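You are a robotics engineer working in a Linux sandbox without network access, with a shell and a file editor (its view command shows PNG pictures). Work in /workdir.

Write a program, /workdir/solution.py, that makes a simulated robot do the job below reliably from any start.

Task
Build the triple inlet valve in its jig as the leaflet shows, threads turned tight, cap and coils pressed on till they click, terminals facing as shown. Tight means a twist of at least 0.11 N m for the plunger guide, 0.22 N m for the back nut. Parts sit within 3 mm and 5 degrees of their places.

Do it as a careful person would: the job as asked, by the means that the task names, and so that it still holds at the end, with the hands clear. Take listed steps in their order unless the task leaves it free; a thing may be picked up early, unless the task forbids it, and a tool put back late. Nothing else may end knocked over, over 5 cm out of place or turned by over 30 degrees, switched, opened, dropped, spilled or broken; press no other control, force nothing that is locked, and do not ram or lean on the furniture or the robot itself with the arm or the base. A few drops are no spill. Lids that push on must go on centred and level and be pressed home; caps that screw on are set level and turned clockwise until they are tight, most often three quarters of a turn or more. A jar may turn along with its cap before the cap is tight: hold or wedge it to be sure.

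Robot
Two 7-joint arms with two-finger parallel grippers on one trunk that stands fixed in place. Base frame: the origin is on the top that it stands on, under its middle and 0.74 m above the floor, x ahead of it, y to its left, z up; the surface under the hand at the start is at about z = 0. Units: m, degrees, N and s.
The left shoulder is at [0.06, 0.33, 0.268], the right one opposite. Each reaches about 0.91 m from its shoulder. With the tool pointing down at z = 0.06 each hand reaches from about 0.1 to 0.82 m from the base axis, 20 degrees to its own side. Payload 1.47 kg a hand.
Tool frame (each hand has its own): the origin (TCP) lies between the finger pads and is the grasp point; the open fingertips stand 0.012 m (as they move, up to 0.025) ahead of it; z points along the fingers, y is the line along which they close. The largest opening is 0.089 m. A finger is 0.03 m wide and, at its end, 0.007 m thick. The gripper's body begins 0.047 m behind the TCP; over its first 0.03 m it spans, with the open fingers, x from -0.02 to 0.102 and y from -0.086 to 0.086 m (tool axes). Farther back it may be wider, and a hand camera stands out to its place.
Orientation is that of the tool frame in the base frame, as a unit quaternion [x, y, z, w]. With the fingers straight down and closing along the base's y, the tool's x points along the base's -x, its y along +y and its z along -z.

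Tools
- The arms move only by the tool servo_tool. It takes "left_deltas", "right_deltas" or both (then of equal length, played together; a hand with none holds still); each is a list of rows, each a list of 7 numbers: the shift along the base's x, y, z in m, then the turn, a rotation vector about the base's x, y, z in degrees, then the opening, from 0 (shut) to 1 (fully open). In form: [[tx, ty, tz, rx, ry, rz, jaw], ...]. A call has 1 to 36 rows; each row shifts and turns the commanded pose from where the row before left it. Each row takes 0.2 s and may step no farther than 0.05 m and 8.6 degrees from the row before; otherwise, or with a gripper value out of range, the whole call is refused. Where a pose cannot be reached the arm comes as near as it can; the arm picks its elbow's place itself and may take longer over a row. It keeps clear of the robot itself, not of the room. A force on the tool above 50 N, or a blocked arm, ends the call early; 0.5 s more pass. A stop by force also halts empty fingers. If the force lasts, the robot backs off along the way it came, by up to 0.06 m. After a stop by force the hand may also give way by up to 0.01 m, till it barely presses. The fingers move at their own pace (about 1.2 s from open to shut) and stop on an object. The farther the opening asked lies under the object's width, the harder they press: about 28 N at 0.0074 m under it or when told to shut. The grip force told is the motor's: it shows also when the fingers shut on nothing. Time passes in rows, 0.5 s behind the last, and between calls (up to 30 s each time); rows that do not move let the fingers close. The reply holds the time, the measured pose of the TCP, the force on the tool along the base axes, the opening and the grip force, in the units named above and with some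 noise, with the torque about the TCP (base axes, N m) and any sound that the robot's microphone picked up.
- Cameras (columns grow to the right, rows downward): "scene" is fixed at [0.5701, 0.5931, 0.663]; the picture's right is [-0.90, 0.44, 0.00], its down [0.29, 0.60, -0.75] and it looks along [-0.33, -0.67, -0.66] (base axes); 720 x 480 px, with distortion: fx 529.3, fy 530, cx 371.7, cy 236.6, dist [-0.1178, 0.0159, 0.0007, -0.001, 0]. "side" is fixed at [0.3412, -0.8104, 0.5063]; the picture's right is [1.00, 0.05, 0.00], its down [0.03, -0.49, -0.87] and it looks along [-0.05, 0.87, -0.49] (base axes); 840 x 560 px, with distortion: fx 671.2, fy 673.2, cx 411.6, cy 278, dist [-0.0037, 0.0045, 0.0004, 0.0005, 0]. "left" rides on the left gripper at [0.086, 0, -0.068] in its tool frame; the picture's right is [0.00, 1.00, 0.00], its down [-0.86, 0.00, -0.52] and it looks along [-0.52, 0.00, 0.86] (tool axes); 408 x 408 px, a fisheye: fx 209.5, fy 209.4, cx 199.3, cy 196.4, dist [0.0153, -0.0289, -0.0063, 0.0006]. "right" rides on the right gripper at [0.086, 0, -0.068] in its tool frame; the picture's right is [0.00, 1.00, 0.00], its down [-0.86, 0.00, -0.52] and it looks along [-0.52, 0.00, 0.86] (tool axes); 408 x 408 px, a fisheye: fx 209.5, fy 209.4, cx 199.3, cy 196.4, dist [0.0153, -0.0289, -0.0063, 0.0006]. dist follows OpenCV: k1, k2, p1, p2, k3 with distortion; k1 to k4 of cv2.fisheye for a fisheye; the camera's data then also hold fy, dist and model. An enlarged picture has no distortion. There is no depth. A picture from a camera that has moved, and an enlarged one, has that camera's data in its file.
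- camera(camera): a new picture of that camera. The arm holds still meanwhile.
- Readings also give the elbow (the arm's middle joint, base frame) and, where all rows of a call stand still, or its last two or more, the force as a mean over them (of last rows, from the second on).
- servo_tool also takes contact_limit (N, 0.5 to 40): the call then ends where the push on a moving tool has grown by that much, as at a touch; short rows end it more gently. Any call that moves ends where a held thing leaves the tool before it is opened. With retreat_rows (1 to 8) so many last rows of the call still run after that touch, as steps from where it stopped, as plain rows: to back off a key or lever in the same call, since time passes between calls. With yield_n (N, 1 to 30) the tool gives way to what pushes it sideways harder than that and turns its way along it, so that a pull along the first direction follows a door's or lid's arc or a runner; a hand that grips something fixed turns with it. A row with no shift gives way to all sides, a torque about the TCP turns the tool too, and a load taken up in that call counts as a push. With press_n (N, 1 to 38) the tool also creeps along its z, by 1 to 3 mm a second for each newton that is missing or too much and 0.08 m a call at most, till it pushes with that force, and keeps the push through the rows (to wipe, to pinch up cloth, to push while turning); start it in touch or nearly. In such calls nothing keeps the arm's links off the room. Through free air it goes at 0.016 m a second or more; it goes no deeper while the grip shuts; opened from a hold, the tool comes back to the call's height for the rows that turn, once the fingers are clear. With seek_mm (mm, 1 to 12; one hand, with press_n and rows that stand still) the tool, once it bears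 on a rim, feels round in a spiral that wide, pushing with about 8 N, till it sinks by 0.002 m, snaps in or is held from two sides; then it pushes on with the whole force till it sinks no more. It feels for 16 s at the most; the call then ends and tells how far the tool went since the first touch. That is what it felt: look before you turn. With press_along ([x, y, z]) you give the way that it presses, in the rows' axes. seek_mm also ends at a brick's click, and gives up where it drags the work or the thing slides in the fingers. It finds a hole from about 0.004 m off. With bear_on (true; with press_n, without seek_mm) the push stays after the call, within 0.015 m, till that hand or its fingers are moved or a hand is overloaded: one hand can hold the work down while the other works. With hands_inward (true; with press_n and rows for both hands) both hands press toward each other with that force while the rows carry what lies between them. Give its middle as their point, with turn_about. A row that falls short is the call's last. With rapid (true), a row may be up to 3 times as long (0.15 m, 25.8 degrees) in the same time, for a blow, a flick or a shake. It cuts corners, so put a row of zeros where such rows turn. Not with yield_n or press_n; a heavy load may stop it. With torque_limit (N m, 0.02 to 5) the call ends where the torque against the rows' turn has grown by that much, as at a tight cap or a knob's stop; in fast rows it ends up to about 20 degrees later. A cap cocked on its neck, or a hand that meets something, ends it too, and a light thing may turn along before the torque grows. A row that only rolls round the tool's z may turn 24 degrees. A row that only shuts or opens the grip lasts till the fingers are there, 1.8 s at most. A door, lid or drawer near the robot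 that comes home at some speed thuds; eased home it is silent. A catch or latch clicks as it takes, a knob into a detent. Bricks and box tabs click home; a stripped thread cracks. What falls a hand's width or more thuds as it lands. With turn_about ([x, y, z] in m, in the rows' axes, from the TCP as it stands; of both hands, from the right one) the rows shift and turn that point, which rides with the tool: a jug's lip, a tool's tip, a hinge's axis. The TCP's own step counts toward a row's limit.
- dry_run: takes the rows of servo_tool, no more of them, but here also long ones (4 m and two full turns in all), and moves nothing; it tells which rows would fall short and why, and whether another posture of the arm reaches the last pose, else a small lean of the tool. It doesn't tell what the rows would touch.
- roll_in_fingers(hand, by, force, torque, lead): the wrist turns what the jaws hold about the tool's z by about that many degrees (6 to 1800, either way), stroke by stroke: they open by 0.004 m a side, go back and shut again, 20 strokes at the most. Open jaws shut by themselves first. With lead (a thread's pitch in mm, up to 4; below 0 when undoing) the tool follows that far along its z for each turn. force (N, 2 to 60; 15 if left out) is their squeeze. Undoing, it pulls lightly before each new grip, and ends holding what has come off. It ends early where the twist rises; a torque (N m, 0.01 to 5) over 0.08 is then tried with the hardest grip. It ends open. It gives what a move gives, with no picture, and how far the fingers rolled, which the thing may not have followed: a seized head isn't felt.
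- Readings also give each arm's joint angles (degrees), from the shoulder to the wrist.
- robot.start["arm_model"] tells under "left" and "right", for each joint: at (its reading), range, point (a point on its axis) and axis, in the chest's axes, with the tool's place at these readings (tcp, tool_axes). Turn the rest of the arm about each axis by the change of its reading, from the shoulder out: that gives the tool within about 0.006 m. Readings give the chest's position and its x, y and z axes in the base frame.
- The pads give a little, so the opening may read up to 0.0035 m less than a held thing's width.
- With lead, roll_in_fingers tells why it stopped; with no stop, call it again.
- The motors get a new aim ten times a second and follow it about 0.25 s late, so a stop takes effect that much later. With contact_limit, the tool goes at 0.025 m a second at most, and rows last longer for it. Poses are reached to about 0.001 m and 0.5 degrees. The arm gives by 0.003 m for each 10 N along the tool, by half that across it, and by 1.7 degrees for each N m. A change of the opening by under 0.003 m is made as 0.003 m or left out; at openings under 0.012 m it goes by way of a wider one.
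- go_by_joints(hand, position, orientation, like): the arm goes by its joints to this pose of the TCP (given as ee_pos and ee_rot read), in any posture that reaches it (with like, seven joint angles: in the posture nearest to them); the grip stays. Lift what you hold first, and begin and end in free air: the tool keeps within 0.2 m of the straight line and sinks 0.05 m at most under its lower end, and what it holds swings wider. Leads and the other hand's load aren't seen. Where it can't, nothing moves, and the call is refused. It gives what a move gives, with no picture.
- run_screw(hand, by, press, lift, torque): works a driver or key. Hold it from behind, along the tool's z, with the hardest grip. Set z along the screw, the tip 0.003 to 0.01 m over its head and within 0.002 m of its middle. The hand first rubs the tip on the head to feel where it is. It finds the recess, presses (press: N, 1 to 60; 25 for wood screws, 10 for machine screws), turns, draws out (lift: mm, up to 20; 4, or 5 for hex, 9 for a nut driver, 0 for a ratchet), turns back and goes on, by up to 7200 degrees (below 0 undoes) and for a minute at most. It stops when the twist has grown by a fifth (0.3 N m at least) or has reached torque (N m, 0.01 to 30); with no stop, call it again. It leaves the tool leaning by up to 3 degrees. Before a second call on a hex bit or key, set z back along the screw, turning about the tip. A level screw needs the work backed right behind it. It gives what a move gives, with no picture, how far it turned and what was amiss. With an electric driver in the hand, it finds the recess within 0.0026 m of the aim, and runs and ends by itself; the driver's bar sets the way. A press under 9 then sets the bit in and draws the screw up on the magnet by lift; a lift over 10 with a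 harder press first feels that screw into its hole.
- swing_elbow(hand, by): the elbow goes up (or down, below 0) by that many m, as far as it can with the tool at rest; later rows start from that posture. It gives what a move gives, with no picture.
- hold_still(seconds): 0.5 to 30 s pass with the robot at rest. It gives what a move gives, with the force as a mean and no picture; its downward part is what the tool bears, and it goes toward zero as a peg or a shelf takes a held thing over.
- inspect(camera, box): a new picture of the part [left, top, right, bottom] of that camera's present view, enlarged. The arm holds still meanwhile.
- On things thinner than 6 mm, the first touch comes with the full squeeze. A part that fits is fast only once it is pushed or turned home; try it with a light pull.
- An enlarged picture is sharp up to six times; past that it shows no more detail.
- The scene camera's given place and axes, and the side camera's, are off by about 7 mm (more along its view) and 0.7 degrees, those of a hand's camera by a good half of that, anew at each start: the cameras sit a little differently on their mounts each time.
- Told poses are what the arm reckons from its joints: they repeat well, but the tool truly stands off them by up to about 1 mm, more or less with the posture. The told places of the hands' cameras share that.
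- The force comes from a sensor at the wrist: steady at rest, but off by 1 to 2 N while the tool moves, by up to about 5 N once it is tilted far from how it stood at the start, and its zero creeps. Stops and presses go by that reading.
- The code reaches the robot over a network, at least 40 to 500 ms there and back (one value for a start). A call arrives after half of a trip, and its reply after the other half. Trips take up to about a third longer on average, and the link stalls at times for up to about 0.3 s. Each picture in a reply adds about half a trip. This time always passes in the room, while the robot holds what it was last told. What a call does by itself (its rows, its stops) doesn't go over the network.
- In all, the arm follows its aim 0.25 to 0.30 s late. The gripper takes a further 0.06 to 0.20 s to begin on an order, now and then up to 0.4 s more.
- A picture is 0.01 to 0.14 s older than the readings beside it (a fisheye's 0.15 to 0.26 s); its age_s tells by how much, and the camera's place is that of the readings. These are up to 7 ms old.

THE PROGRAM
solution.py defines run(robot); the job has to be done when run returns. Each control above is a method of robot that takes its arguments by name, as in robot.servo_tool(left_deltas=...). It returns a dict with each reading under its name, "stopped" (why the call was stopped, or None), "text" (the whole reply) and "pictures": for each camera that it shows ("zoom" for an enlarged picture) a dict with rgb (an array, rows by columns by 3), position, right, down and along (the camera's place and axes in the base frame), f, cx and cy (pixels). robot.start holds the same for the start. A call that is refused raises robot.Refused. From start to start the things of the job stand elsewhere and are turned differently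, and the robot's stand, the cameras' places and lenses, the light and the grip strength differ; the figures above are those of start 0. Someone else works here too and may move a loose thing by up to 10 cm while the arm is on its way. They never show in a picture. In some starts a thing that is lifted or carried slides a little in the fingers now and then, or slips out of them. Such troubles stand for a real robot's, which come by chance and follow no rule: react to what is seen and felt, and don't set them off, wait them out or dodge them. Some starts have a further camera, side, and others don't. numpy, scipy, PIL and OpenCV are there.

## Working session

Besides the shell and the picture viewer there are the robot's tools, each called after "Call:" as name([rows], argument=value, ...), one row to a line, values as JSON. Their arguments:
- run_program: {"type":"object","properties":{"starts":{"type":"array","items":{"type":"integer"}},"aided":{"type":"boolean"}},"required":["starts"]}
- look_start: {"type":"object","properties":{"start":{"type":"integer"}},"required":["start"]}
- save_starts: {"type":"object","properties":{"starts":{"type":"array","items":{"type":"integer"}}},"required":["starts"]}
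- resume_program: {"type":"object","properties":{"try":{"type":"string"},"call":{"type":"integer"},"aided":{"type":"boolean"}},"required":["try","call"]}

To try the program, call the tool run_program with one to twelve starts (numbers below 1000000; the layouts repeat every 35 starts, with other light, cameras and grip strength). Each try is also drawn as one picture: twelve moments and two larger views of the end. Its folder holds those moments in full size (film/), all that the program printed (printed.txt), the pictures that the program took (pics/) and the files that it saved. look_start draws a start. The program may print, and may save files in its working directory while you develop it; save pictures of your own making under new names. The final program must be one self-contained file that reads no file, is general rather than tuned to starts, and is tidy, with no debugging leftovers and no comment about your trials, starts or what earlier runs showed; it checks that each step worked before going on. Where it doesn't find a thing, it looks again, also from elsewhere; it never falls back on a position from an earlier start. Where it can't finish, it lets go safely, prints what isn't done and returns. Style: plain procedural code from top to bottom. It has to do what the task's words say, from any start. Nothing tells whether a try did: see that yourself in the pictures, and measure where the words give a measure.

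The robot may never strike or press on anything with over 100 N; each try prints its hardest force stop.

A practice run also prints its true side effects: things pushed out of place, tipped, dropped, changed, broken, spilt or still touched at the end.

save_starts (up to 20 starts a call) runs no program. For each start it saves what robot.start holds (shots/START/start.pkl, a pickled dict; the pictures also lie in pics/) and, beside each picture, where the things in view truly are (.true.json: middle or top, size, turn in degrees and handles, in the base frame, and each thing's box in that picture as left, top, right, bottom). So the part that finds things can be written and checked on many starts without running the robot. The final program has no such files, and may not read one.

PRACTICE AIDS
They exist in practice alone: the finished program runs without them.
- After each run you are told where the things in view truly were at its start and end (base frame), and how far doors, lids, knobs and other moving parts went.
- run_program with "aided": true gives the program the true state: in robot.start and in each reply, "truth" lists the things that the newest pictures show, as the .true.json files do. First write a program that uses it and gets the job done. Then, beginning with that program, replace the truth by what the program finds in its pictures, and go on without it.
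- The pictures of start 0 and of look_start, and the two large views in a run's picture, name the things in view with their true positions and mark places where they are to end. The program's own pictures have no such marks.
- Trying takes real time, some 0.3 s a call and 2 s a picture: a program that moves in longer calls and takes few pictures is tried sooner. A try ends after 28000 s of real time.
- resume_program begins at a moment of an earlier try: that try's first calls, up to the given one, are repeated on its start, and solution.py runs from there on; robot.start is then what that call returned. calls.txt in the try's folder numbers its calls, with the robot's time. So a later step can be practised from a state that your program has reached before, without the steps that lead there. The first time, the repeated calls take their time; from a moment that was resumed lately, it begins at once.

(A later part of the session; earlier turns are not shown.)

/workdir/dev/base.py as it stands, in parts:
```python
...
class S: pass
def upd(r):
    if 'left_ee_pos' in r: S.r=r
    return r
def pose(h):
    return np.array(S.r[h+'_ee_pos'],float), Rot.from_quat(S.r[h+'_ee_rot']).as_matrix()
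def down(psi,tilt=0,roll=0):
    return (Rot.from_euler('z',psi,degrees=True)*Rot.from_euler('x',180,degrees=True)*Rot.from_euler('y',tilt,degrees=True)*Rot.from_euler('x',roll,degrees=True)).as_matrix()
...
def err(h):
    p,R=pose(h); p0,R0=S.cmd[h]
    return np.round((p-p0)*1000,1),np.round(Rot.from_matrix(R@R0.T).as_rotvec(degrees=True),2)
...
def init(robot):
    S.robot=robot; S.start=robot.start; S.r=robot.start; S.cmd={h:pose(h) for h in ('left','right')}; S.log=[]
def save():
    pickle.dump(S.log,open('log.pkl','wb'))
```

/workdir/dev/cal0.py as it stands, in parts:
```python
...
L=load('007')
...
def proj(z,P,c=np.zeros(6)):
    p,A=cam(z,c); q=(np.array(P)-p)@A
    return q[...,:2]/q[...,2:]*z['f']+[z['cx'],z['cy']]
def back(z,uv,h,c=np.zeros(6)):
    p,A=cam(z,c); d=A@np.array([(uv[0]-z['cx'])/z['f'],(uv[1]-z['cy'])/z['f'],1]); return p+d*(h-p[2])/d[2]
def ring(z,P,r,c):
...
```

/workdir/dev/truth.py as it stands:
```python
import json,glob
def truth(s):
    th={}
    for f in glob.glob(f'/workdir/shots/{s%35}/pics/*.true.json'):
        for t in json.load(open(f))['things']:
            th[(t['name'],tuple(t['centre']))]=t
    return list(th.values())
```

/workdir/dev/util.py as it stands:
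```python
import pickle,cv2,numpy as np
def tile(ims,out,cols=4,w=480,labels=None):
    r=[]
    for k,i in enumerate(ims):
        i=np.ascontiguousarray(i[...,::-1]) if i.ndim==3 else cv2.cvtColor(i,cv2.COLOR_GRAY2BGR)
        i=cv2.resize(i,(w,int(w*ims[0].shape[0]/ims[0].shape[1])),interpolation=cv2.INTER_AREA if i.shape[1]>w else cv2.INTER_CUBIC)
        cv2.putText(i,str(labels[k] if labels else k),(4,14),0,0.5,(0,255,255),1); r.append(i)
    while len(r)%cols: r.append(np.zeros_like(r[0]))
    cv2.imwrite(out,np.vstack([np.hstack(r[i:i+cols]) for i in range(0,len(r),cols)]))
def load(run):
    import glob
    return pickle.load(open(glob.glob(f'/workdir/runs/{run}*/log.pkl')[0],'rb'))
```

```bash
cd /workdir; cat > dev/cal1.py <<'E'
from cal0 import *
np.set_printoptions(precision=2,suppress=True,linewidth=200)
X=np.array([[0.3535,-0.1005,0.03],[0.3535,-0.0505,0.03],[0.3537,-0.0007,0.03],[0.408,-0.0505,0.03],
 [0.2475,-0.049,0.03],[0.2520,0.0015,0.03],[0.257,0.052,0.03]])
rad=[0.006]*3+[0.0045]+[0.003]*3
c=np.zeros(6)
def blob(z,P,r,c):
    g=cv2.GaussianBlur(z['rgb'].mean(2).astype(np.float32),(0,0),1); m=(g<0.6*cv2.medianBlur(g.astype(np.uint8),101)).astype(np.uint8)
    n,l,st,ce=cv2.connectedComponentsWithStats(m)
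    best=None
    for k in range(1,n):
        Q=back(z,ce[k],P[2],c); d=np.linalg.norm(Q-P)
        if st[k,4]>25 and d<0.008 and st[k,4]>0.6*st[k,2]*st[k,3] and (best is None or d<best[0]): best=(d,Q)
    return None if best is None else best[1]
for it in range(3):
    obs=[];rs={}
    for i,z in enumerate(L[:47]):
        for k in (range(4) if z['tag']=='jig' else range(4,7) if z['tag'] in('body','cup') else []):
            P=blob(z,X[k],rad[k],c) if it==0 else X[k]
            if P is None: continue
            o=ring(z,P,rad[k],c)
            if o: obs.append((i,k,o[0])); rs.setdefault(k,[]).append(o[1])
    def res(x):
        return np.concatenate([(proj(L[i],x[6:].reshape(-1,3)[k],x[:6])-uv)/L[i]['f']*200 for i,k,uv in obs])
    s=least_squares(res,np.r_[c,X.ravel()],loss='soft_l1',f_scale=0.2,x_scale=0.001)
    c=s.x[:6]; X=s.x[6:].reshape(-1,3); rad=[np.median(rs[k]) for k in range(7)]
    print(len(obs),'rms mm',np.sqrt(np.mean(s.fun**2)),np.median(abs(s.fun)),c[:3]*1000,np.degrees(c[3:]),np.array(rad)*1000)
print(X*1000)
r=s.fun.reshape(-1,2)
for i in sorted(set(o[0] for o in obs)):
    m=[j for j,o in enumerate(obs) if o[0]==i]; print(i,r[m].mean(0),r[m].std(0),len(m))
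np.save('cal_left0.npy',c)
print(np.linalg.norm(X[0]-X[2]),np.linalg.norm(X[1]-X[3]),np.linalg.norm(X[4]-X[6]))
E
cd dev; python3 cal1.py
```

```text
117 rms mm 0.16207960878326388 0.06374184044021292 [-4.17  1.3   0.51] [-0.15  0.15  0.05] [6.27 6.31 6.28 4.38 2.92 2.99 2.91]
122 rms mm 0.16496664140769135 0.07015744533631388 [-4.18  1.34  0.68] [-0.14  0.15  0.05] [6.34 6.37 6.3  4.44 2.83 2.87 2.82]
122 rms mm 0.16489278000444182 0.07014543204518174 [-4.18  1.34  0.64] [-0.13  0.15  0.04] [6.33 6.36 6.3  4.44 2.83 2.87 2.82]
[[ 353.6  -100.57   30.28]
 [ 353.64  -50.54   30.2 ]
 [ 353.68   -0.52   30.14]
 [ 408.55  -50.68   29.2 ]
 [ 248.09  -45.35   36.41]
 [ 252.83    4.46   36.47]
 [ 257.61   54.27   36.68]]
0 [ 0.05 -0.08] [0.05 0.03] 4
1 [-0.04 -0.18] [0.03 0.01] 3
2 [-0.19 -0.02] [0.08 0.06] 4
3 [-0.1   0.05] [0.02 0.03] 3
4 [0.03 0.04] [0.03 0.08] 4
5 [0.05 0.09] [0.03 0.07] 3
6 [-0.01 -0.04] [0.06 0.03] 4
7 [ 0.01 -0.02] [0.05 0.06] 3
8 [0.09 0.14] [0.09 0.06] 4
9 [-0.04  0.11] [0.12 0.12] 3
10 [0.07 0.22] [0.06 0.1 ] 4
11 [-0.04  0.06] [0.11 0.1 ] 3
12 [-0.21 -0.21] [0.08 0.38] 4
13 [0.02 0.07] [0.06 0.02] 3
14 [0.57 0.48] [0.14 0.02] 4
15 [-0.07 -0.03] [0.05 0.08] 4
16 [ 0.06 -0.07] [0.05 0.05] 4
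17 [-0.01 -0.03] [0.05 0.06] 4
18 [0.18 0.06] [0.13 0.07] 4
19 [-0.03 -0.08] [0.1  0.06] 4
20 [-0.   -0.05] [0.06 0.06] 4
21 [ 0.18 -0.02] [0.06 0.  ] 3
22 [0.01 0.02] [0.02 0.02] 4
23 [-0.1   0.01] [0.01 0.02] 3
24 [-0.12 -0.05] [0.16 0.08] 4
25 [-0.03 -0.03] [0.04 0.04] 3
26 [ 0.05 -0.03] [0.02 0.26] 3
28 [-0.16  0.  ] [0. 0.] 1
29 [ 0.1  -0.01] [0.02 0.03] 3
31 [ 0.02 -0.13] [0. 0.] 1
32 [ 0.06 -0.36] [0.03 0.04] 3
34 [ 0.08 -0.35] [0. 0.] 1
35 [-0.02  0.02] [0.05 0.08] 3
37 [ 0.07 -0.1 ] [0. 0.] 1
38 [-0.23  0.06] [0.05 0.02] 3
40 [-0.2  -0.02] [0. 0.] 1
41 [-0.05 -0.03] [0.01 0.02] 3
43 [-0.11 -0.21] [0. 0.] 1
44 [0.07 0.17] [0.04 0.04] 3
46 [-0.28 -0.15] [0. 0.] 1
0.10005228777942919 0.054918778334593056 0.10007832869393005
```

```bash
cd /workdir; cat > dev/e5.py <<'E'
def polar(h,p,psi,tilt,jaw):
    s=1 if h=='left' else -1; sh=np.array([0.06,0.33*s])
    p0,R0=pose(h); p=np.array(p,float)
    a0=np.arctan2(*(p0[:2]-sh)[::-1]); a1=np.arctan2(*(p[:2]-sh)[::-1]); r0=np.linalg.norm(p0[:2]-sh); r1=np.linalg.norm(p[:2]-sh)
    psi0,tilt0=S.ang[h]
    n=int(max(abs(a1-a0)*max(r0,r1)/0.03,np.linalg.norm(p-p0)/0.03,abs(psi-psi0)/8,1))+1
    rows=[]
    for k in range(1,n+1):
        t=k/n; a=a0+(a1-a0)*t; r=r0+(r1-r0)*t
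        q=np.r_[sh+r*np.array([np.cos(a),np.sin(a)]),(S.z0 if k>1 else p0[2])]
        if k==1: S.z0=p0[2]
        q[2]=S.z0+(p[2]-S.z0)*t
        R=down(psi0+(psi-psi0)*t,tilt0+(tilt-tilt0)*t)
        rows.append([float(v) for v in (*(q-p0),*Rot.from_matrix(R@R0.T).as_rotvec(degrees=True),jaw)]); p0,R0=q,R
    rows.append([0,0,0,0,0,0,jaw])
    for i in range(0,len(rows),36): r=upd(S.robot.servo_tool(**{h+'_deltas':rows[i:i+36]}))
    S.ang[h]=(psi,tilt); S.cmd[h]=(p,R)
    print(h,p,psi,*err(h),r[h+'_joint angles'],r['stopped'],[v for k,v in r.items() if 'reach' in k])
def run(robot):
    init(robot); t0=time.time(); S.ang={'left':(-180,0),'right':(180,0)}
    polar('right',[0.3,-0.55,0.3],90,0,1)
    for h,s in (('left',1),('right',-1)):
        for x,y,psi in ((0.19,0.07,-70),(0.42,0.03,-90),(0.42,0.24,-90),(0.27,0.22,-40),(0.40,0.45,-90),(0.27,0.52,-20)):
            polar(h,[x,y*s,0.28],psi*s,0,1)
            for v in (30,130):
                for u in (45,145,245):
                    r=robot.inspect(camera=h,box=[u,v,u+110,v+110]); z=dict(r['pictures']['zoom']); z.update(hand=h,tcp=pose(h),tag='survey'); S.log.append(z)
        polar(h,[0.3,0.55*s,0.3],-90*s,0,1)
    print(time.time()-t0,[(z['f'],z['cx'],z['cy']) for z in S.log[:6]])
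    save()
E
cat dev/base.py dev/e5.py > solution.py
```

```text
(no output)
```

Call:
run_program(starts=[3,8,12,27], aided=true)

```text
start 3: the program ran to its end; ended at 95 s after 87 calls; force stops 0; side effects: none; picture: runs/009_start3/film.png
truly, at the start (base frame, m): triple valve body middle [0.18, 0.022, 0.031], turned -92.0 degrees; valve diaphragm middle [0.412, 0.168, 0.007], turned -161.0 degrees; valve plunger middle [0.182, 0.262, 0.015], turned 169.0 degrees; valve diaphragm middle [0.191, 0.122, 0.007], turned -111.0 degrees; valve plunger middle [0.036, 0.217, 0.015], turned -123.0 degrees; valve diaphragm middle [0.25, 0.027, 0.007], turned 95.0 degrees; valve plunger middle [0.307, 0.158, 0.015], turned 108.0 degrees; valve bracket middle [0.322, -0.196, 0.005], turned -83.0 degrees; flow limiter middle [0.203, -0.088, 0.006], turned -152.0 degrees; basket filter middle [0.277, -0.29, 0.012], turned 126.0 degrees; plunger guide middle [0.061, 0.083, 0.015], turned 97.0 degrees; valve coil middle [0.071, -0.095, 0.013], turned -175.0 degrees; plunger guide middle [0.122, 0.183, 0.015], turned -131.0 degrees; valve coil middle [0.003, -0.238, 0.013], turned 113.0 degrees; plunger guide middle [0.298, 0.263, 0.015], turned 146.0 degrees; valve coil middle [0.346, -0.361, 0.013], turned 29.0 degrees
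truly, at the end (base frame, m): triple valve body middle [0.18, 0.022, 0.031], turned -92.0 degrees; valve diaphragm middle [0.412, 0.168, 0.007], turned -161.0 degrees; valve plunger middle [0.182, 0.262, 0.015], turned 169.0 degrees; valve diaphragm middle [0.191, 0.122, 0.007], turned -111.0 degrees; valve plunger middle [0.036, 0.217, 0.015], turned -123.0 degrees; valve diaphragm middle [0.25, 0.027, 0.007], turned 95.0 degrees; valve plunger middle [0.307, 0.158, 0.015], turned 108.0 degrees; valve bracket middle [0.322, -0.196, 0.005], turned -83.0 degrees; flow limiter middle [0.203, -0.088, 0.006], turned -152.0 degrees; basket filter middle [0.277, -0.29, 0.012], turned 126.0 degrees; plunger guide middle [0.061, 0.083, 0.015], turned 97.0 degrees; valve coil middle [0.071, -0.095, 0.013], turned -175.0 degrees; plunger guide middle [0.122, 0.183, 0.015], turned -131.0 degrees; valve coil middle [0.003, -0.238, 0.013], turned 113.0 degrees; plunger guide middle [0.298, 0.263, 0.015], turned 146.0 degrees; valve coil middle [0.346, -0.361, 0.013], turned 29.0 degrees
right [ 0.3  -0.55  0.3 ] 90 [-0.2  0.3  0.2] [ 0.16 -0.16 -0.08] [1.4, -37.6, -33.0, 132.1, -19.5, 81.2, -112.7] None []
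left [0.19 0.07 0.28] -70 [-0.1  0.4 -0.4] [ 0.22 -0.29  0.2 ] [53.8, -37.8, 7.6, 141.1, 4.5, 76.6, -11.0] None []
left [0.42 0.03 0.28] -90 [ 1.1 -0.3  0.2] [ 0.16  0.32 -0.  ] [46.5, -1.4, -6.7, 109.8, 0.0, 71.9, -50.2] None []
left [0.42 0.24 0.28] -90 [-0.8  0.2 -0.4] [-0.41  0.24 -0.16] [37.5, -22.4, -20.3, 129.0, -7.5, 72.3, -69.2] None []
left [0.27 0.22 0.28] -40 [0.1 0.7 0.7] [ 0.54 -0.2   0.01] [28.4, -49.5, -0.3, 147.5, -0.7, 82.1, -11.7] None []
left [0.4  0.45 0.28] -90 [0.2 0.2 0.1] [-0.24  0.41 -0.16] [32.6, -32.0, -42.1, 129.3, -21.3, 76.9, -89.7] None []
left [0.27 0.52 0.28] -20 [ 0.2 -1.1  0. ] [-0.09  0.13  0.08] [1.2, -47.5, -30.9, 141.0, -22.4, 82.8, -37.8] None []
left [0.3  0.55 0.3 ] -90 [-0.6  0.7 -0.2] [ 0.   -0.16  0.16] [22.9, -49.6, -44.9, 130.8, -32.5, 88.8, -99.1] None []
right [ 0.19 -0.07  0.28] 70 [ 0.  -0.7 -0.8] [-0.28 -0.2   0.05] [27.4, -43.0, 26.9, 140.4, 18.0, 79.9, -25.6] None []
right [ 0.42 -0.03  0.28] 90 [ 0.5 -0.1  0.2] [0.16 0.65 0.16] [17.9, -1.6, 21.4, 109.9, 1.1, 71.9, -51.2] None []
right [ 0.42 -0.24  0.28] 90 [-0.9  0.2  0.3] [-0.08 -0.57 -0.4 ] [8.4, -21.4, 5.0, 129.5, 1.7, 71.3, -77.1] None []
right [ 0.27 -0.22  0.28] 40 [ 0.4  0.4 -0.2] [ 0.15 -0.07  0.13] [2.8, -52.3, 16.7, 147.2, 13.4, 84.0, -28.3] None []
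right [ 0.4  -0.45  0.28] 90 [-0.1 -0.6  0.1] [-0.16  0.32  0.  ] [1.8, -23.9, -17.8, 130.3, -7.7, 72.9, -102.3] None []
right [ 0.27 -0.52  0.28] 20 [-0.1  0.7  0.5] [-0.07 -0.25  0.15] [-23.3, -40.9, -14.1, 142.1, -9.4, 77.8, -52.2] None []
right [ 0.3  -0.55  0.3 ] 90 [0.8 0.1 0.4] [ 0.    0.16 -0.16] [-3.7, -35.5, -29.4, 132.2, -16.9, 80.2, -115.2] None []
58.09327721595764 [(211.9, 454.3, 454.3), (517.5, 201.3, 550.4), (212.8, -48.5, 456.1), (551.0, 525.9, 244.8), (734.2, 201.3, 247.5), (545.9, -121.0, 244.6)]

start 8: the program crashed; ended at 13 s after 10 calls; force stops 0; side effects: none; picture: runs/009_start8/film.png
truly, at the start (base frame, m): triple valve body middle [0.25, 0.185, 0.031], turned -37.0 degrees; valve diaphragm middle [0.391, 0.419, 0.007], turned -56.0 degrees; valve plunger middle [0.12, 0.409, 0.015], turned -101.0 degrees; valve diaphragm middle [0.237, 0.595, 0.007], turned -78.0 degrees; valve plunger middle [0.166, 0.432, 0.015], turned 46.0 degrees; valve diaphragm middle [0.184, 0.364, 0.007], turned 88.0 degrees; valve plunger middle [0.138, 0.264, 0.015], turned -57.0 degrees; valve bracket middle [0.315, 0.011, 0.005], turned -179.0 degrees; flow limiter middle [0.178, 0.085, 0.006], turned -105.0 degrees; basket filter middle [0.406, -0.099, 0.012], turned 41.0 degrees; plunger guide middle [0.394, 0.627, 0.015], turned -118.0 degrees; valve coil middle [0.076, -0.09, 0.013], turned 99.0 degrees; plunger guide middle [0.288, 0.555, 0.015], turned -87.0 degrees; valve coil middle [0.117, 0.093, 0.013], turned 161.0 degrees; plunger guide middle [0.24, 0.302, 0.015], turned 166.0 degrees; valve coil middle [0.004, 0.097, 0.013], turned 68.0 degrees
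truly, at the end (base frame, m): triple valve body middle [0.25, 0.185, 0.031], turned -37.0 degrees; valve diaphragm middle [0.391, 0.419, 0.007], turned -56.0 degrees; valve plunger middle [0.12, 0.409, 0.015], turned -101.0 degrees; valve diaphragm middle [0.237, 0.595, 0.007], turned -78.0 degrees; valve plunger middle [0.166, 0.432, 0.015], turned 46.0 degrees; valve diaphragm middle [0.184, 0.364, 0.007], turned 88.0 degrees; valve plunger middle [0.138, 0.264, 0.015], turned -57.0 degrees; valve bracket middle [0.315, 0.011, 0.005], turned -179.0 degrees; flow limiter middle [0.178, 0.085, 0.006], turned -105.0 degrees; basket filter middle [0.406, -0.099, 0.012], turned 41.0 degrees; plunger guide middle [0.394, 0.627, 0.015], turned -118.0 degrees; valve coil middle [0.076, -0.09, 0.013], turned 99.0 degrees; plunger guide middle [0.288, 0.555, 0.015], turned -87.0 degrees; valve coil middle [0.117, 0.093, 0.013], turned 161.0 degrees; plunger guide middle [0.24, 0.302, 0.015], turned 166.0 degrees; valve coil middle [0.004, 0.097, 0.013], turned 68.0 degrees
right [ 0.3  -0.55  0.3 ] 90 [ 0.  -0.2 -1.1] [0.   0.16 0.16] [-6.8, -34.7, -27.4, 132.6, -15.4, 79.5, -117.0] None []
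left [0.19 0.07 0.28] -70 [198.7 217.5  23.5] [  0.1   -0.07 -40.62] [-130.4, -107.2, 24.1, 119.6, 66.2, 154.7, 175.4] None []
Traceback (most recent call last):
  File "solution.py", line 73, in run
    polar(h,[x,y*s,0.28],psi*s,0,1)
    ~~~~~^^^^^^^^^^^^^^^^^^^^^^^^^^
  File "solution.py", line 65, in polar
    for i in range(0,len(rows),36): r=upd(S.robot.servo_tool(**{h+'_deltas':rows[i:i+36]}))
                                          ~~~~~~~~~~~~~~~~~~^^^^^^^^^^^^^^^^^^^^^^^^^^^^^^
Refused: row 1 steps farther than a row can; nothing moved

start 12: the program crashed; ended at 41 s after 52 calls; force stops 0; side effects: none; picture: runs/009_start12/film.png
truly, at the start (base frame, m): triple valve body middle [0.222, -0.247, 0.031], turned 59.0 degrees; valve diaphragm middle [0.372, 0.026, 0.007], turned -35.0 degrees; valve plunger middle [0.187, -0.105, 0.015], turned -135.0 degrees; valve diaphragm middle [0.366, 0.109, 0.007], turned -95.0 degrees; valve diaphragm middle [0.073, -0.21, 0.007], turned -161.0 degrees; valve plunger middle [0.299, -0.106, 0.004], turned 92.0 degrees; valve bracket middle [0.446, -0.344, 0.005], turned -137.0 degrees; flow limiter middle [0.201, -0.534, 0.006], turned 111.0 degrees; basket filter middle [0.258, -0.359, 0.012], turned 117.0 degrees; plunger guide middle [0.224, 0.218, 0.015], turned -78.0 degrees; valve coil middle [0.153, -0.546, 0.013], turned 8.0 degrees; plunger guide middle [0.131, -0.031, 0.015], turned -6.0 degrees; valve coil middle [0.356, -0.46, 0.013], turned -151.0 degrees; plunger guide middle [0.266, -0.039, 0.015], turned 9.0 degrees; valve coil middle [0.206, -0.38, 0.013], turned -79.0 degrees; back nut middle [0.478, -0.251, 0.005], turned 92.0 degrees
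truly, at the end (base frame, m): triple valve body middle [0.222, -0.247, 0.031], turned 59.0 degrees; valve diaphragm middle [0.372, 0.026, 0.007], turned -35.0 degrees; valve plunger middle [0.187, -0.105, 0.015], turned -135.0 degrees; valve diaphragm middle [0.366, 0.109, 0.007], turned -95.0 degrees; valve diaphragm middle [0.073, -0.21, 0.007], turned -161.0 degrees; valve plunger middle [0.299, -0.106, 0.004], turned 92.0 degrees; valve bracket middle [0.446, -0.344, 0.005], turned -137.0 degrees; flow limiter middle [0.201, -0.534, 0.006], turned 111.0 degrees; basket filter middle [0.258, -0.359, 0.012], turned 117.0 degrees; plunger guide middle [0.224, 0.218, 0.015], turned -78.0 degrees; valve coil middle [0.153, -0.546, 0.013], turned 8.0 degrees; plunger guide middle [0.131, -0.031, 0.015], turned -6.0 degrees; valve coil middle [0.356, -0.46, 0.013], turned -151.0 degrees; plunger guide middle [0.266, -0.039, 0.015], turned 9.0 degrees; valve coil middle [0.206, -0.38, 0.013], turned -79.0 degrees; back nut middle [0.478, -0.251, 0.005], turned 92.0 degrees
right [ 0.3  -0.55  0.3 ] 90 [0.3 0.  0.2] [-0.32  0.16  0.08] [-133.0, -72.3, 48.5, 127.7, 48.6, 108.0, 175.5] None []
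left [0.19 0.07 0.28] -70 [-0.3  0.4 -0.4] [-0.16 -0.03 -0.05] [40.9, -39.8, 17.2, 141.1, 11.2, 77.5, -18.3] None []
left [0.42 0.03 0.28] -90 [ 0.5 -0.4  0.3] [0.32 0.32 0.08] [32.5, -1.4, 7.2, 109.8, 0.2, 71.9, -50.2] None []
left [0.42 0.24 0.28] -90 [-0.7 -0.1  0. ] [-0.24 -0.24  0.16] [23.8, -21.2, -8.4, 129.2, -3.1, 71.6, -73.0] None []
left [0.27 0.22 0.28] -40 [ 0.2  0.3 -0.3] [0.19 0.18 0.01] [16.6, -49.9, 7.6, 147.5, 5.8, 82.4, -19.3] None []
left [0.4  0.45 0.28] -90 [-0.4 -0.2  0.2] [-0.32 -0.16 -0.16] [17.6, -27.5, -30.9, 130.5, -14.0, 73.8, -96.6] None []
left [0.27 0.52 0.28] -20 [ 0.3 -0.4  0.3] [-0.02 -0.11  0.08] [-10.1, -43.5, -23.7, 141.5, -16.2, 79.9, -44.8] None []
left [0.3  0.55 0.3 ] -90 [ 0.4  0.3 -0.2] [ 0.16  0.16 -0.  ] [11.6, -41.9, -39.1, 131.6, -25.3, 84.0, -106.7] None []
right [ 0.19 -0.07  0.28] 70 [ 175.3 -343.8   14.6] [ 0.12  0.23 14.89] [-152.6, -109.2, 23.9, 122.6, 63.3, 154.8, 175.2] None ["row 6 (row 6: the arm would meet the robot's body; short by 0.017 m and 1.0 degrees)"]
Traceback (most recent call last):
  File "solution.py", line 73, in run
    polar(h,[x,y*s,0.28],psi*s,0,1)
    ~~~~~^^^^^^^^^^^^^^^^^^^^^^^^^^
  File "solution.py", line 65, in polar
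    for i in range(0,len(rows),36): r=upd(S.robot.servo_tool(**{h+'_deltas':rows[i:i+36]}))
                                          ~~~~~~~~~~~~~~~~~~^^^^^^^^^^^^^^^^^^^^^^^^^^^^^^
Refused: row 1 steps farther than a row can; nothing moved

start 27: the program crashed; ended at 14 s after 9 calls; force stops 0; side effects: none; picture: runs/009_start27/film.png
truly, at the start (base frame, m): triple valve body middle [0.183, 0.165, 0.031], turned -14.0 degrees; valve diaphragm middle [0.09, 0.463, 0.007], turned 148.0 degrees; valve plunger middle [0.324, 0.194, 0.021], turned 176.0 degrees; valve diaphragm middle [0.416, 0.48, 0.007], turned 49.0 degrees; valve plunger middle [0.397, 0.232, 0.015], turned 44.0 degrees; valve diaphragm middle [0.345, 0.016, 0.007], turned 17.0 degrees; valve plunger middle [0.343, 0.17, 0.021], turned -92.0 degrees; valve bracket middle [0.2, -0.016, 0.005], turned -158.0 degrees; flow limiter middle [0.311, -0.026, 0.006], turned 54.0 degrees; basket filter middle [0.401, -0.004, 0.012], turned -76.0 degrees; plunger guide middle [0.395, 0.372, 0.015], turned -175.0 degrees; valve coil middle [0.298, -0.202, 0.013], turned -168.0 degrees; plunger guide middle [0.379, 0.554, 0.015], turned -87.0 degrees; valve coil middle [0.112, -0.059, 0.013], turned 15.0 degrees; plunger guide middle [0.164, 0.301, 0.015], turned 77.0 degrees; valve coil middle [0.119, 0.028, 0.013], turned 9.0 degrees
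truly, at the end (base frame, m): triple valve body middle [0.183, 0.165, 0.031], turned -14.0 degrees; valve diaphragm middle [0.09, 0.463, 0.007], turned 148.0 degrees; valve plunger middle [0.324, 0.194, 0.021], turned 176.0 degrees; valve diaphragm middle [0.416, 0.48, 0.007], turned 49.0 degrees; valve plunger middle [0.397, 0.232, 0.015], turned 44.0 degrees; valve diaphragm middle [0.345, 0.016, 0.007], turned 17.0 degrees; valve plunger middle [0.343, 0.17, 0.021], turned -92.0 degrees; valve bracket middle [0.2, -0.016, 0.005], turned -158.0 degrees; flow limiter middle [0.311, -0.026, 0.006], turned 54.0 degrees; basket filter middle [0.401, -0.004, 0.012], turned -76.0 degrees; plunger guide middle [0.395, 0.372, 0.015], turned -175.0 degrees; valve coil middle [0.298, -0.202, 0.013], turned -168.0 degrees; plunger guide middle [0.379, 0.554, 0.015], turned -87.0 degrees; valve coil middle [0.112, -0.059, 0.013], turned 15.0 degrees; plunger guide middle [0.164, 0.301, 0.015], turned 77.0 degrees; valve coil middle [0.119, 0.028, 0.013], turned 9.0 degrees
right [ 0.3  -0.55  0.3 ] 90 [-0.9 -0.4 -0.2] [-0.16  0.    0.16] [-13.2, -33.3, -22.6, 132.8, -12.6, 78.6, -120.0] None []
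left [0.19 0.07 0.28] -70 [197.1 144.7  -8.4] [  0.1   -0.07 -57.38] [-118.3, -112.8, 25.8, 122.7, 73.2, 155.2, 175.3] None ["row 10 (row 10: the arm would meet the robot's body; short by 0.011 m and 2.0 degrees)"]
Traceback (most recent call last):
  File "solution.py", line 73, in run
    polar(h,[x,y*s,0.28],psi*s,0,1)
    ~~~~~^^^^^^^^^^^^^^^^^^^^^^^^^^
  File "solution.py", line 65, in polar
    for i in range(0,len(rows),36): r=upd(S.robot.servo_tool(**{h+'_deltas':rows[i:i+36]}))
                                          ~~~~~~~~~~~~~~~~~~^^^^^^^^^^^^^^^^^^^^^^^^^^^^^^
Refused: row 1 steps farther than a row can; nothing moved
```

```bash
cd /workdir; ls runs; cat runs/009*/printed.txt  runs/010*/printed.txt| cut -c1-300; tail -qn1 runs/01*/printed.txt
```

```text
003_start2
004_start0
005_start0
006_start0
007_start0
008_start0
009_start12
009_start27
009_start3
009_start8
right [ 0.3  -0.55  0.3 ] 90 [0.3 0.  0.2] [-0.32  0.16  0.08] [-133.0, -72.3, 48.5, 127.7, 48.6, 108.0, 175.5] None []
left [0.19 0.07 0.28] -70 [-0.3  0.4 -0.4] [-0.16 -0.03 -0.05] [40.9, -39.8, 17.2, 141.1, 11.2, 77.5, -18.3] None []
left [0.42 0.03 0.28] -90 [ 0.5 -0.4  0.3] [0.32 0.32 0.08] [32.5, -1.4, 7.2, 109.8, 0.2, 71.9, -50.2] None []
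left [0.42 0.24 0.28] -90 [-0.7 -0.1  0. ] [-0.24 -0.24  0.16] [23.8, -21.2, -8.4, 129.2, -3.1, 71.6, -73.0] None []
left [0.27 0.22 0.28] -40 [ 0.2  0.3 -0.3] [0.19 0.18 0.01] [16.6, -49.9, 7.6, 147.5, 5.8, 82.4, -19.3] None []
left [0.4  0.45 0.28] -90 [-0.4 -0.2  0.2] [-0.32 -0.16 -0.16] [17.6, -27.5, -30.9, 130.5, -14.0, 73.8, -96.6] None []
left [0.27 0.52 0.28] -20 [ 0.3 -0.4  0.3] [-0.02 -0.11  0.08] [-10.1, -43.5, -23.7, 141.5, -16.2, 79.9, -44.8] None []
left [0.3  0.55 0.3 ] -90 [ 0.4  0.3 -0.2] [ 0.16  0.16 -0.  ] [11.6, -41.9, -39.1, 131.6, -25.3, 84.0, -106.7] None []
right [ 0.19 -0.07  0.28] 70 [ 175.3 -343.8   14.6] [ 0.12  0.23 14.89] [-152.6, -109.2, 23.9, 122.6, 63.3, 154.8, 175.2] None ["row 6 (row 6: the arm would meet the robot's body; short by 0.017 m and 1.0 degrees)"]
Traceback (most recent call last):
  File "solution.py", line 73, in run
    polar(h,[x,y*s,0.28],psi*s,0,1)
    ~~~~~^^^^^^^^^^^^^^^^^^^^^^^^^^
  File "solution.py", line 65, in polar
    for i in range(0,len(rows),36): r=upd(S.robot.servo_tool(**{h+'_deltas':rows[i:i+36]}))
                                          ~~~~~~~~~~~~~~~~~~^^^^^^^^^^^^^^^^^^^^^^^^^^^^^^
Refused: row 1 steps farther than a row can; nothing moved
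right [ 0.3  -0.55  0.3 ] 90 [-0.9 -0.4 -0.2] [-0.16  0.    0.16] [-13.2, -33.3, -22.6, 132.8, -12.6, 78.6, -120.0] None []
left [0.19 0.07 0.28] -70 [197.1 144.7  -8.4] [  0.1   -0.07 -57.38] [-118.3, -112.8, 25.8, 122.7, 73.2, 155.2, 175.3] None ["row 10 (row 10: the arm would meet the robot's body; short by 0.011 m and 2.0 degrees)"]
Traceback (most recent call last):
  File "solution.py", line 73, in run
    polar(h,[x,y*s,0.28],psi*s,0,1)
    ~~~~~^^^^^^^^^^^^^^^^^^^^^^^^^^
  File "solution.py", line 65, in polar
    for i in range(0,len(rows),36): r=upd(S.robot.servo_tool(**{h+'_deltas':rows[i:i+36]}))
                                          ~~~~~~~~~~~~~~~~~~^^^^^^^^^^^^^^^^^^^^^^^^^^^^^^
Refused: row 1 steps farther than a row can; nothing moved
right [ 0.3  -0.55  0.3 ] 90 [-0.2  0.3  0.2] [ 0.16 -0.16 -0.08] [1.4, -37.6, -33.0, 132.1, -19.5, 81.2, -112.7] None []
left [0.19 0.07 0.28] -70 [-0.1  0.4 -0.4] [ 0.22 -0.29  0.2 ] [53.8, -37.8, 7.6, 141.1, 4.5, 76.6, -11.0] None []
left [0.42 0.03 0.28] -90 [ 1.1 -0.3  0.2] [ 0.16  0.32 -0.  ] [46.5, -1.4, -6.7, 109.8, 0.0, 71.9, -50.2] None []
left [0.42 0.24 0.28] -90 [-0.8  0.2 -0.4] [-0.41  0.24 -0.16] [37.5, -22.4, -20.3, 129.0, -7.5, 72.3, -69.2] None []
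left [0.27 0.22 0.28] -40 [0.1 0.7 0.7] [ 0.54 -0.2   0.01] [28.4, -49.5, -0.3, 147.5, -0.7, 82.1, -11.7] None []
left [0.4  0.45 0.28] -90 [0.2 0.2 0.1] [-0.24  0.41 -0.16] [32.6, -32.0, -42.1, 129.3, -21.3, 76.9, -89.7] None []
left [0.27 0.52 0.28] -20 [ 0.2 -1.1  0. ] [-0.09  0.13  0.08] [1.2, -47.5, -30.9, 141.0, -22.4, 82.8, -37.8] None []
left [0.3  0.55 0.3 ] -90 [-0.6  0.7 -0.2] [ 0.   -0.16  0.16] [22.9, -49.6, -44.9, 130.8, -32.5, 88.8, -99.1] None []
right [ 0.19 -0.07  0.28] 70 [ 0.  -0.7 -0.8] [-0.28 -0.2   0.05] [27.4, -43.0, 26.9, 140.4, 18.0, 79.9, -25.6] None []
right [ 0.42 -0.03  0.28] 90 [ 0.5 -0.1  0.2] [0.16 0.65 0.16] [17.9, -1.6, 21.4, 109.9, 1.1, 71.9, -51.2] None []
right [ 0.42 -0.24  0.28] 90 [-0.9  0.2  0.3] [-0.08 -0.57 -0.4 ] [8.4, -21.4, 5.0, 129.5, 1.7, 71.3, -77.1] None []
right [ 0.27 -0.22  0.28] 40 [ 0.4  0.4 -0.2] [ 0.15 -0.07  0.13] [2.8, -52.3, 16.7, 147.2, 13.4, 84.0, -28.3] None []
right [ 0.4  -0.45  0.28] 90 [-0.1 -0.6  0.1] [-0.16  0.32  0.  ] [1.8, -23.9, -17.8, 130.3, -7.7, 72.9, -102.3] None []
right [ 0.27 -0.52  0.28] 20 [-0.1  0.7  0.5] [-0.07 -0.25  0.15] [-23.3, -40.9, -14.1, 142.1, -9.4, 77.8, -52.2] None []
right [ 0.3  -0.55  0.3 ] 90 [0.8 0.1 0.4] [ 0.    0.16 -0.16] [-3.7, -35.5, -29.4, 132.2, -16.9, 80.2, -115.2] None []
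58.09327721595764 [(211.9, 454.3, 454.3), (517.5, 201.3, 550.4), (212.8, -48.5, 456.1), (551.0, 525.9, 244.8), (734.2, 201.3, 247.5), (545.9, -121.0, 244.6)]
right [ 0.3  -0.55  0.3 ] 90 [ 0.  -0.2 -1.1] [0.   0.16 0.16] [-6.8, -34.7, -27.4, 132.6, -15.4, 79.5, -117.0] None []
left [0.19 0.07 0.28] -70 [198.7 217.5  23.5] [  0.1   -0.07 -40.62] [-130.4, -107.2, 24.1, 119.6, 66.2, 154.7, 175.4] None []
Traceback (most recent call last):
  File "solution.py", line 73, in run
    polar(h,[x,y*s,0.28],psi*s,0,1)
    ~~~~~^^^^^^^^^^^^^^^^^^^^^^^^^^
  File "solution.py", line 65, in polar
    for i in range(0,len(rows),36): r=upd(S.robot.servo_tool(**{h+'_deltas':rows[i:i+36]}))
                                          ~~~~~~~~~~~~~~~~~~^^^^^^^^^^^^^^^^^^^^^^^^^^^^^^
Refused: row 1 steps farther than a row can; nothing movedcat: 'runs/010*/printed.txt': No such file or directory
tail: cannot open 'runs/01*/printed.txt' for reading: No such file or directory
```

```bash
cd /workdir; python3 - <<'E'
import sys; sys.path.insert(0,'dev')
from truth import truth
import numpy as np
for s in range(35):
    for t in truth(s):
        x,y=t['centre'][:2]
        if abs(y)>0.5 or x>0.53 or x<0.03 or np.hypot(x-0.06,abs(y)-0.33)<0.135 or np.hypot(x,y)<0.1: print(s,t['name'].split()[-1],x,y,t['yaw'],end=' | ')
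E
python3 - <<'E'
s=open('/workdir/dev/e5.py').read()
s=s.replace("S.ang={'left':(-180,0),'right':(180,0)}","S.ang={h:(-180 if robot.start[h+'_joint angles'][6]*s<0 else 180,0) for h,s in (('left',1),('right',-1))}")
s=s.replace("((0.19,0.07,-70),(0.42,0.03,-90),(0.42,0.24,-90),(0.27,0.22,-40),(0.40,0.45,-90),(0.27,0.52,-20))","((0.38,0.56,-90),(0.43,0.38,-90),(0.44,0.2,-90),(0.44,0.02,-90),(0.27,0.0,-90),(0.17,0.0,-50),(0.18,0.16,-20),(0.28,0.27,0),(0.27,0.45,0),(0.2,0.6,0))")
s=s.replace("for v in (30,130):","for v in (45,140):").replace("for u in (45,145,245):","for u in (90,195):").replace("u+110,v+110","u+115,v+115")
s=s.replace("    print(h,p,psi,*err(h)","    if abs(err(h)[0]).max()>3 or r['stopped']: print(h,p,psi,*err(h)")
s=s.replace("polar('right',[0.3,-0.55,0.3],90,0,1)","polar('right',[0.25,-0.6,0.3],30,0,1)").replace("polar(h,[0.3,0.55*s,0.3],-90*s,0,1)","polar(h,[0.25,0.6*s,0.3],-30*s,0,1)")
open('/workdir/dev/e5.py','w').write(s)
E
cat dev/base.py dev/e5.py > solution.py
```

```text
0 guide 0.107 0.234 -2.0 | 1 coil 0.099 -0.008 9.0 | 1 guide 0.157 0.397 103.0 | 2 plunger 0.146 0.238 4.0 | 2 filter 0.169 -0.336 124.0 | 3 plunger 0.036 0.217 -123.0 | 3 coil 0.003 -0.238 113.0 | 4 diaphragm 0.298 0.511 -18.0 | 4 diaphragm 0.549 0.37 -143.0 | 4 plunger 0.336 0.512 152.0 | 4 guide 0.317 0.561 24.0 | 5 guide 0.075 0.023 -86.0 | 6 bracket 0.514 -0.511 -130.0 | 6 limiter 0.192 -0.321 147.0 | 7 plunger -0.012 0.202 86.0 | 7 guide 0.067 0.232 22.0 | 8 plunger 0.12 0.409 -101.0 | 8 diaphragm 0.237 0.595 -78.0 | 8 diaphragm 0.184 0.364 88.0 | 8 plunger 0.138 0.264 -57.0 | 8 guide 0.394 0.627 -118.0 | 8 guide 0.288 0.555 -87.0 | 8 coil 0.004 0.097 68.0 | 9 plunger 0.066 0.244 29.0 | 10 coil 0.055 -0.224 -106.0 | 11 plunger 0.164 0.311 135.0 | 11 plunger 0.09 -0.028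 -63.0 | 11 coil 0.117 -0.246 -17.0 | 12 diaphragm 0.073 -0.21 -161.0 | 12 limiter 0.201 -0.534 111.0 | 12 coil 0.153 -0.546 8.0 | 13 limiter 0.089 -0.217 -68.0 | 13 filter 0.167 -0.375 159.0 | 14 diaphragm 0.172 0.361 -59.0 | 15 coil 0.002 -0.149 150.0 | 17 diaphragm 0.545 0.134 70.0 | 17 bracket -0.016 0.117 -5.0 | 17 guide 0.609 0.21 31.0 | 17 coil 0.157 -0.349 135.0 | 17 coil 0.023 -0.101 -144.0 | 17 coil -0.087 -0.14 -10.0 | 18 diaphragm 0.071 0.069 -116.0 | 18 coil 0.108 -0.205 -22.0 | 18 coil 0.09 -0.431 127.0 | 19 limiter 0.262 -0.557 -30.0 | 19 filter 0.128 -0.581 29.0 | 19 coil 0.341 -0.547 30.0 | 19 guide 0.166 -0.248 -85.0 | 20 coil 0.185 -0.295 -6.0 | 21 diaphragm 0.357 0.545 -138.0 | 21 plunger 0.144 0.385 132.0 | 21 plunger 0.157 0.508 -48.0 | 21 guide 0.149 0.268 40.0 | 22 coil 0.077 -0.209 -75.0 | 22 guide 0.184 0.361 -85.0 | 24 coil 0.177 -0.336 -165.0 | 24 guide 0.085 0.231 13.0 | 26 plunger 0.537 0.33 159.0 | 26 guide 0.251 0.591 -73.0 | 27 guide 0.379 0.554 -87.0 | 27 guide 0.164 0.301 77.0 | 28 diaphragm 0.148 -0.36 -47.0 | 28 bracket 0.4 -0.505 -24.0 | 28 limiter 0.153 -0.538 -172.0 | 28 coil 0.179 -0.296 108.0 | 28 coil 0.425 -0.608 53.0 | 29 diaphragm 0.163 0.303 151.0 | 29 guide 0.134 0.229 69.0 | 31 coil 0.158 -0.257 -49.0 | 32 diaphragm 0.135 0.249 -178.0 | 32 guide 0.561 0.164 77.0 | 33 body 0.001 0.511 74.0 | 33 diaphragm 0.172 0.292 50.0 | 33 plunger 0.115 0.508 -176.0 | 33 plunger 0.373 0.661 124.0 | 33 filter 0.06 0.246 -15.0 | 33 guide 0.331 0.516 -112.0 | 33 guide 0.112 0.642 174.0 | 33 guide 0.388 0.61 -70.0 | 
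```

Call:
run_program(starts=[3,8,12,27], aided=true)

```text
start 3: the program ran to its end; ended at 111 s after 103 calls; force stops 0; side effects: none; picture: runs/010_start3/film.png
truly, at the start (base frame, m): triple valve body middle [0.18, 0.022, 0.031], turned -92.0 degrees; valve diaphragm middle [0.412, 0.168, 0.007], turned -161.0 degrees; valve plunger middle [0.182, 0.262, 0.015], turned 169.0 degrees; valve diaphragm middle [0.191, 0.122, 0.007], turned -111.0 degrees; valve plunger middle [0.036, 0.217, 0.015], turned -123.0 degrees; valve diaphragm middle [0.25, 0.027, 0.007], turned 95.0 degrees; valve plunger middle [0.307, 0.158, 0.015], turned 108.0 degrees; valve bracket middle [0.322, -0.196, 0.005], turned -83.0 degrees; flow limiter middle [0.203, -0.088, 0.006], turned -152.0 degrees; basket filter middle [0.277, -0.29, 0.012], turned 126.0 degrees; plunger guide middle [0.061, 0.083, 0.015], turned 97.0 degrees; valve coil middle [0.071, -0.095, 0.013], turned -175.0 degrees; plunger guide middle [0.122, 0.183, 0.015], turned -131.0 degrees; valve coil middle [0.003, -0.238, 0.013], turned 113.0 degrees; plunger guide middle [0.298, 0.263, 0.015], turned 146.0 degrees; valve coil middle [0.346, -0.361, 0.013], turned 29.0 degrees
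truly, at the end (base frame, m): triple valve body middle [0.18, 0.022, 0.031], turned -92.0 degrees; valve diaphragm middle [0.412, 0.168, 0.007], turned -161.0 degrees; valve plunger middle [0.182, 0.262, 0.015], turned 169.0 degrees; valve diaphragm middle [0.191, 0.122, 0.007], turned -111.0 degrees; valve plunger middle [0.036, 0.217, 0.015], turned -123.0 degrees; valve diaphragm middle [0.25, 0.027, 0.007], turned 95.0 degrees; valve plunger middle [0.307, 0.158, 0.015], turned 108.0 degrees; valve bracket middle [0.322, -0.196, 0.005], turned -83.0 degrees; flow limiter middle [0.203, -0.088, 0.006], turned -152.0 degrees; basket filter middle [0.277, -0.29, 0.012], turned 126.0 degrees; plunger guide middle [0.061, 0.083, 0.015], turned 97.0 degrees; valve coil middle [0.071, -0.095, 0.013], turned -175.0 degrees; plunger guide middle [0.122, 0.183, 0.015], turned -131.0 degrees; valve coil middle [0.003, -0.238, 0.013], turned 113.0 degrees; plunger guide middle [0.298, 0.263, 0.015], turned 146.0 degrees; valve coil middle [0.346, -0.361, 0.013], turned 29.0 degrees
73.50576615333557 [(481.7, 373.5, 492.3), (479.2, 30.0, 491.8), (656.0, 388.5, 199.7), (654.7, 14.0, 199.7), (481.7, 373.5, 492.3), (479.2, 30.0, 491.8)]

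start 8: the program ran to its end; ended at 67 s after 103 calls; force stops 0; side effects: none; picture: runs/010_start8/film.png
truly, at the start (base frame, m): triple valve body middle [0.25, 0.185, 0.031], turned -37.0 degrees; valve diaphragm middle [0.391, 0.419, 0.007], turned -56.0 degrees; valve plunger middle [0.12, 0.409, 0.015], turned -101.0 degrees; valve diaphragm middle [0.237, 0.595, 0.007], turned -78.0 degrees; valve plunger middle [0.166, 0.432, 0.015], turned 46.0 degrees; valve diaphragm middle [0.184, 0.364, 0.007], turned 88.0 degrees; valve plunger middle [0.138, 0.264, 0.015], turned -57.0 degrees; valve bracket middle [0.315, 0.011, 0.005], turned -179.0 degrees; flow limiter middle [0.178, 0.085, 0.006], turned -105.0 degrees; basket filter middle [0.406, -0.099, 0.012], turned 41.0 degrees; plunger guide middle [0.394, 0.627, 0.015], turned -118.0 degrees; valve coil middle [0.076, -0.09, 0.013], turned 99.0 degrees; plunger guide middle [0.288, 0.555, 0.015], turned -87.0 degrees; valve coil middle [0.117, 0.093, 0.013], turned 161.0 degrees; plunger guide middle [0.24, 0.302, 0.015], turned 166.0 degrees; valve coil middle [0.004, 0.097, 0.013], turned 68.0 degrees
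truly, at the end (base frame, m): triple valve body middle [0.25, 0.185, 0.031], turned -37.0 degrees; valve diaphragm middle [0.391, 0.419, 0.007], turned -56.0 degrees; valve plunger middle [0.12, 0.409, 0.015], turned -101.0 degrees; valve diaphragm middle [0.237, 0.595, 0.007], turned -78.0 degrees; valve plunger middle [0.166, 0.432, 0.015], turned 46.0 degrees; valve diaphragm middle [0.184, 0.364, 0.007], turned 88.0 degrees; valve plunger middle [0.138, 0.264, 0.015], turned -57.0 degrees; valve bracket middle [0.315, 0.011, 0.005], turned -179.0 degrees; flow limiter middle [0.178, 0.085, 0.006], turned -105.0 degrees; basket filter middle [0.406, -0.099, 0.012], turned 41.0 degrees; plunger guide middle [0.394, 0.627, 0.015], turned -118.0 degrees; valve coil middle [0.076, -0.09, 0.013], turned 99.0 degrees; plunger guide middle [0.288, 0.555, 0.015], turned -87.0 degrees; valve coil middle [0.117, 0.093, 0.013], turned 161.0 degrees; plunger guide middle [0.24, 0.302, 0.015], turned 166.0 degrees; valve coil middle [0.004, 0.097, 0.013], turned 68.0 degrees
58.236544370651245 [(481.7, 373.5, 492.3), (479.2, 30.0, 491.8), (656.0, 388.5, 199.7), (654.7, 14.0, 199.7), (481.7, 373.5, 492.3), (479.2, 30.0, 491.8)]

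start 12: the program ran to its end; ended at 90 s after 103 calls; force stops 0; side effects: none; picture: runs/010_start12/film.png
truly, at the start (base frame, m): triple valve body middle [0.222, -0.247, 0.031], turned 59.0 degrees; valve diaphragm middle [0.372, 0.026, 0.007], turned -35.0 degrees; valve plunger middle [0.187, -0.105, 0.015], turned -135.0 degrees; valve diaphragm middle [0.366, 0.109, 0.007], turned -95.0 degrees; valve diaphragm middle [0.073, -0.21, 0.007], turned -161.0 degrees; valve plunger middle [0.299, -0.106, 0.004], turned 92.0 degrees; valve bracket middle [0.446, -0.344, 0.005], turned -137.0 degrees; flow limiter middle [0.201, -0.534, 0.006], turned 111.0 degrees; basket filter middle [0.258, -0.359, 0.012], turned 117.0 degrees; plunger guide middle [0.224, 0.218, 0.015], turned -78.0 degrees; valve coil middle [0.153, -0.546, 0.013], turned 8.0 degrees; plunger guide middle [0.131, -0.031, 0.015], turned -6.0 degrees; valve coil middle [0.356, -0.46, 0.013], turned -151.0 degrees; plunger guide middle [0.266, -0.039, 0.015], turned 9.0 degrees; valve coil middle [0.206, -0.38, 0.013], turned -79.0 degrees; back nut middle [0.478, -0.251, 0.005], turned 92.0 degrees
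truly, at the end (base frame, m): triple valve body middle [0.222, -0.247, 0.031], turned 59.0 degrees; valve diaphragm middle [0.372, 0.026, 0.007], turned -35.0 degrees; valve plunger middle [0.187, -0.105, 0.015], turned -135.0 degrees; valve diaphragm middle [0.366, 0.109, 0.007], turned -95.0 degrees; valve diaphragm middle [0.073, -0.21, 0.007], turned -161.0 degrees; valve plunger middle [0.299, -0.106, 0.004], turned 92.0 degrees; valve bracket middle [0.446, -0.344, 0.005], turned -137.0 degrees; flow limiter middle [0.201, -0.534, 0.006], turned 111.0 degrees; basket filter middle [0.258, -0.359, 0.012], turned 117.0 degrees; plunger guide middle [0.224, 0.218, 0.015], turned -78.0 degrees; valve coil middle [0.153, -0.546, 0.013], turned 8.0 degrees; plunger guide middle [0.131, -0.031, 0.015], turned -6.0 degrees; valve coil middle [0.356, -0.46, 0.013], turned -151.0 degrees; plunger guide middle [0.266, -0.039, 0.015], turned 9.0 degrees; valve coil middle [0.206, -0.38, 0.013], turned -79.0 degrees; back nut middle [0.478, -0.251, 0.005], turned 92.0 degrees
65.68823599815369 [(481.7, 373.5, 492.3), (479.2, 30.0, 491.8), (656.0, 388.5, 199.7), (654.7, 14.0, 199.7), (481.7, 373.5, 492.3), (479.2, 30.0, 491.8)]

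start 27: the program ran to its end; ended at 109 s after 103 calls; force stops 0; side effects: none; picture: runs/010_start27/film.png
truly, at the start (base frame, m): triple valve body middle [0.183, 0.165, 0.031], turned -14.0 degrees; valve diaphragm middle [0.09, 0.463, 0.007], turned 148.0 degrees; valve plunger middle [0.324, 0.194, 0.021], turned 176.0 degrees; valve diaphragm middle [0.416, 0.48, 0.007], turned 49.0 degrees; valve plunger middle [0.397, 0.232, 0.015], turned 44.0 degrees; valve diaphragm middle [0.345, 0.016, 0.007], turned 17.0 degrees; valve plunger middle [0.343, 0.17, 0.021], turned -92.0 degrees; valve bracket middle [0.2, -0.016, 0.005], turned -158.0 degrees; flow limiter middle [0.311, -0.026, 0.006], turned 54.0 degrees; basket filter middle [0.401, -0.004, 0.012], turned -76.0 degrees; plunger guide middle [0.395, 0.372, 0.015], turned -175.0 degrees; valve coil middle [0.298, -0.202, 0.013], turned -168.0 degrees; plunger guide middle [0.379, 0.554, 0.015], turned -87.0 degrees; valve coil middle [0.112, -0.059, 0.013], turned 15.0 degrees; plunger guide middle [0.164, 0.301, 0.015], turned 77.0 degrees; valve coil middle [0.119, 0.028, 0.013], turned 9.0 degrees
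truly, at the end (base frame, m): triple valve body middle [0.183, 0.165, 0.031], turned -14.0 degrees; valve diaphragm middle [0.09, 0.463, 0.007], turned 148.0 degrees; valve plunger middle [0.324, 0.194, 0.021], turned 176.0 degrees; valve diaphragm middle [0.416, 0.48, 0.007], turned 49.0 degrees; valve plunger middle [0.397, 0.232, 0.015], turned 44.0 degrees; valve diaphragm middle [0.345, 0.016, 0.007], turned 17.0 degrees; valve plunger middle [0.343, 0.17, 0.021], turned -92.0 degrees; valve bracket middle [0.2, -0.016, 0.005], turned -158.0 degrees; flow limiter middle [0.311, -0.026, 0.006], turned 54.0 degrees; basket filter middle [0.401, -0.004, 0.012], turned -76.0 degrees; plunger guide middle [0.395, 0.372, 0.015], turned -175.0 degrees; valve coil middle [0.298, -0.202, 0.013], turned -168.0 degrees; plunger guide middle [0.379, 0.554, 0.015], turned -87.0 degrees; valve coil middle [0.112, -0.059, 0.013], turned 15.0 degrees; plunger guide middle [0.164, 0.301, 0.015], turned 77.0 degrees; valve coil middle [0.119, 0.028, 0.013], turned 9.0 degrees
72.05257296562195 [(481.7, 373.5, 492.3), (479.2, 30.0, 491.8), (656.0, 388.5, 199.7), (654.7, 14.0, 199.7), (481.7, 373.5, 492.3), (479.2, 30.0, 491.8)]
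```

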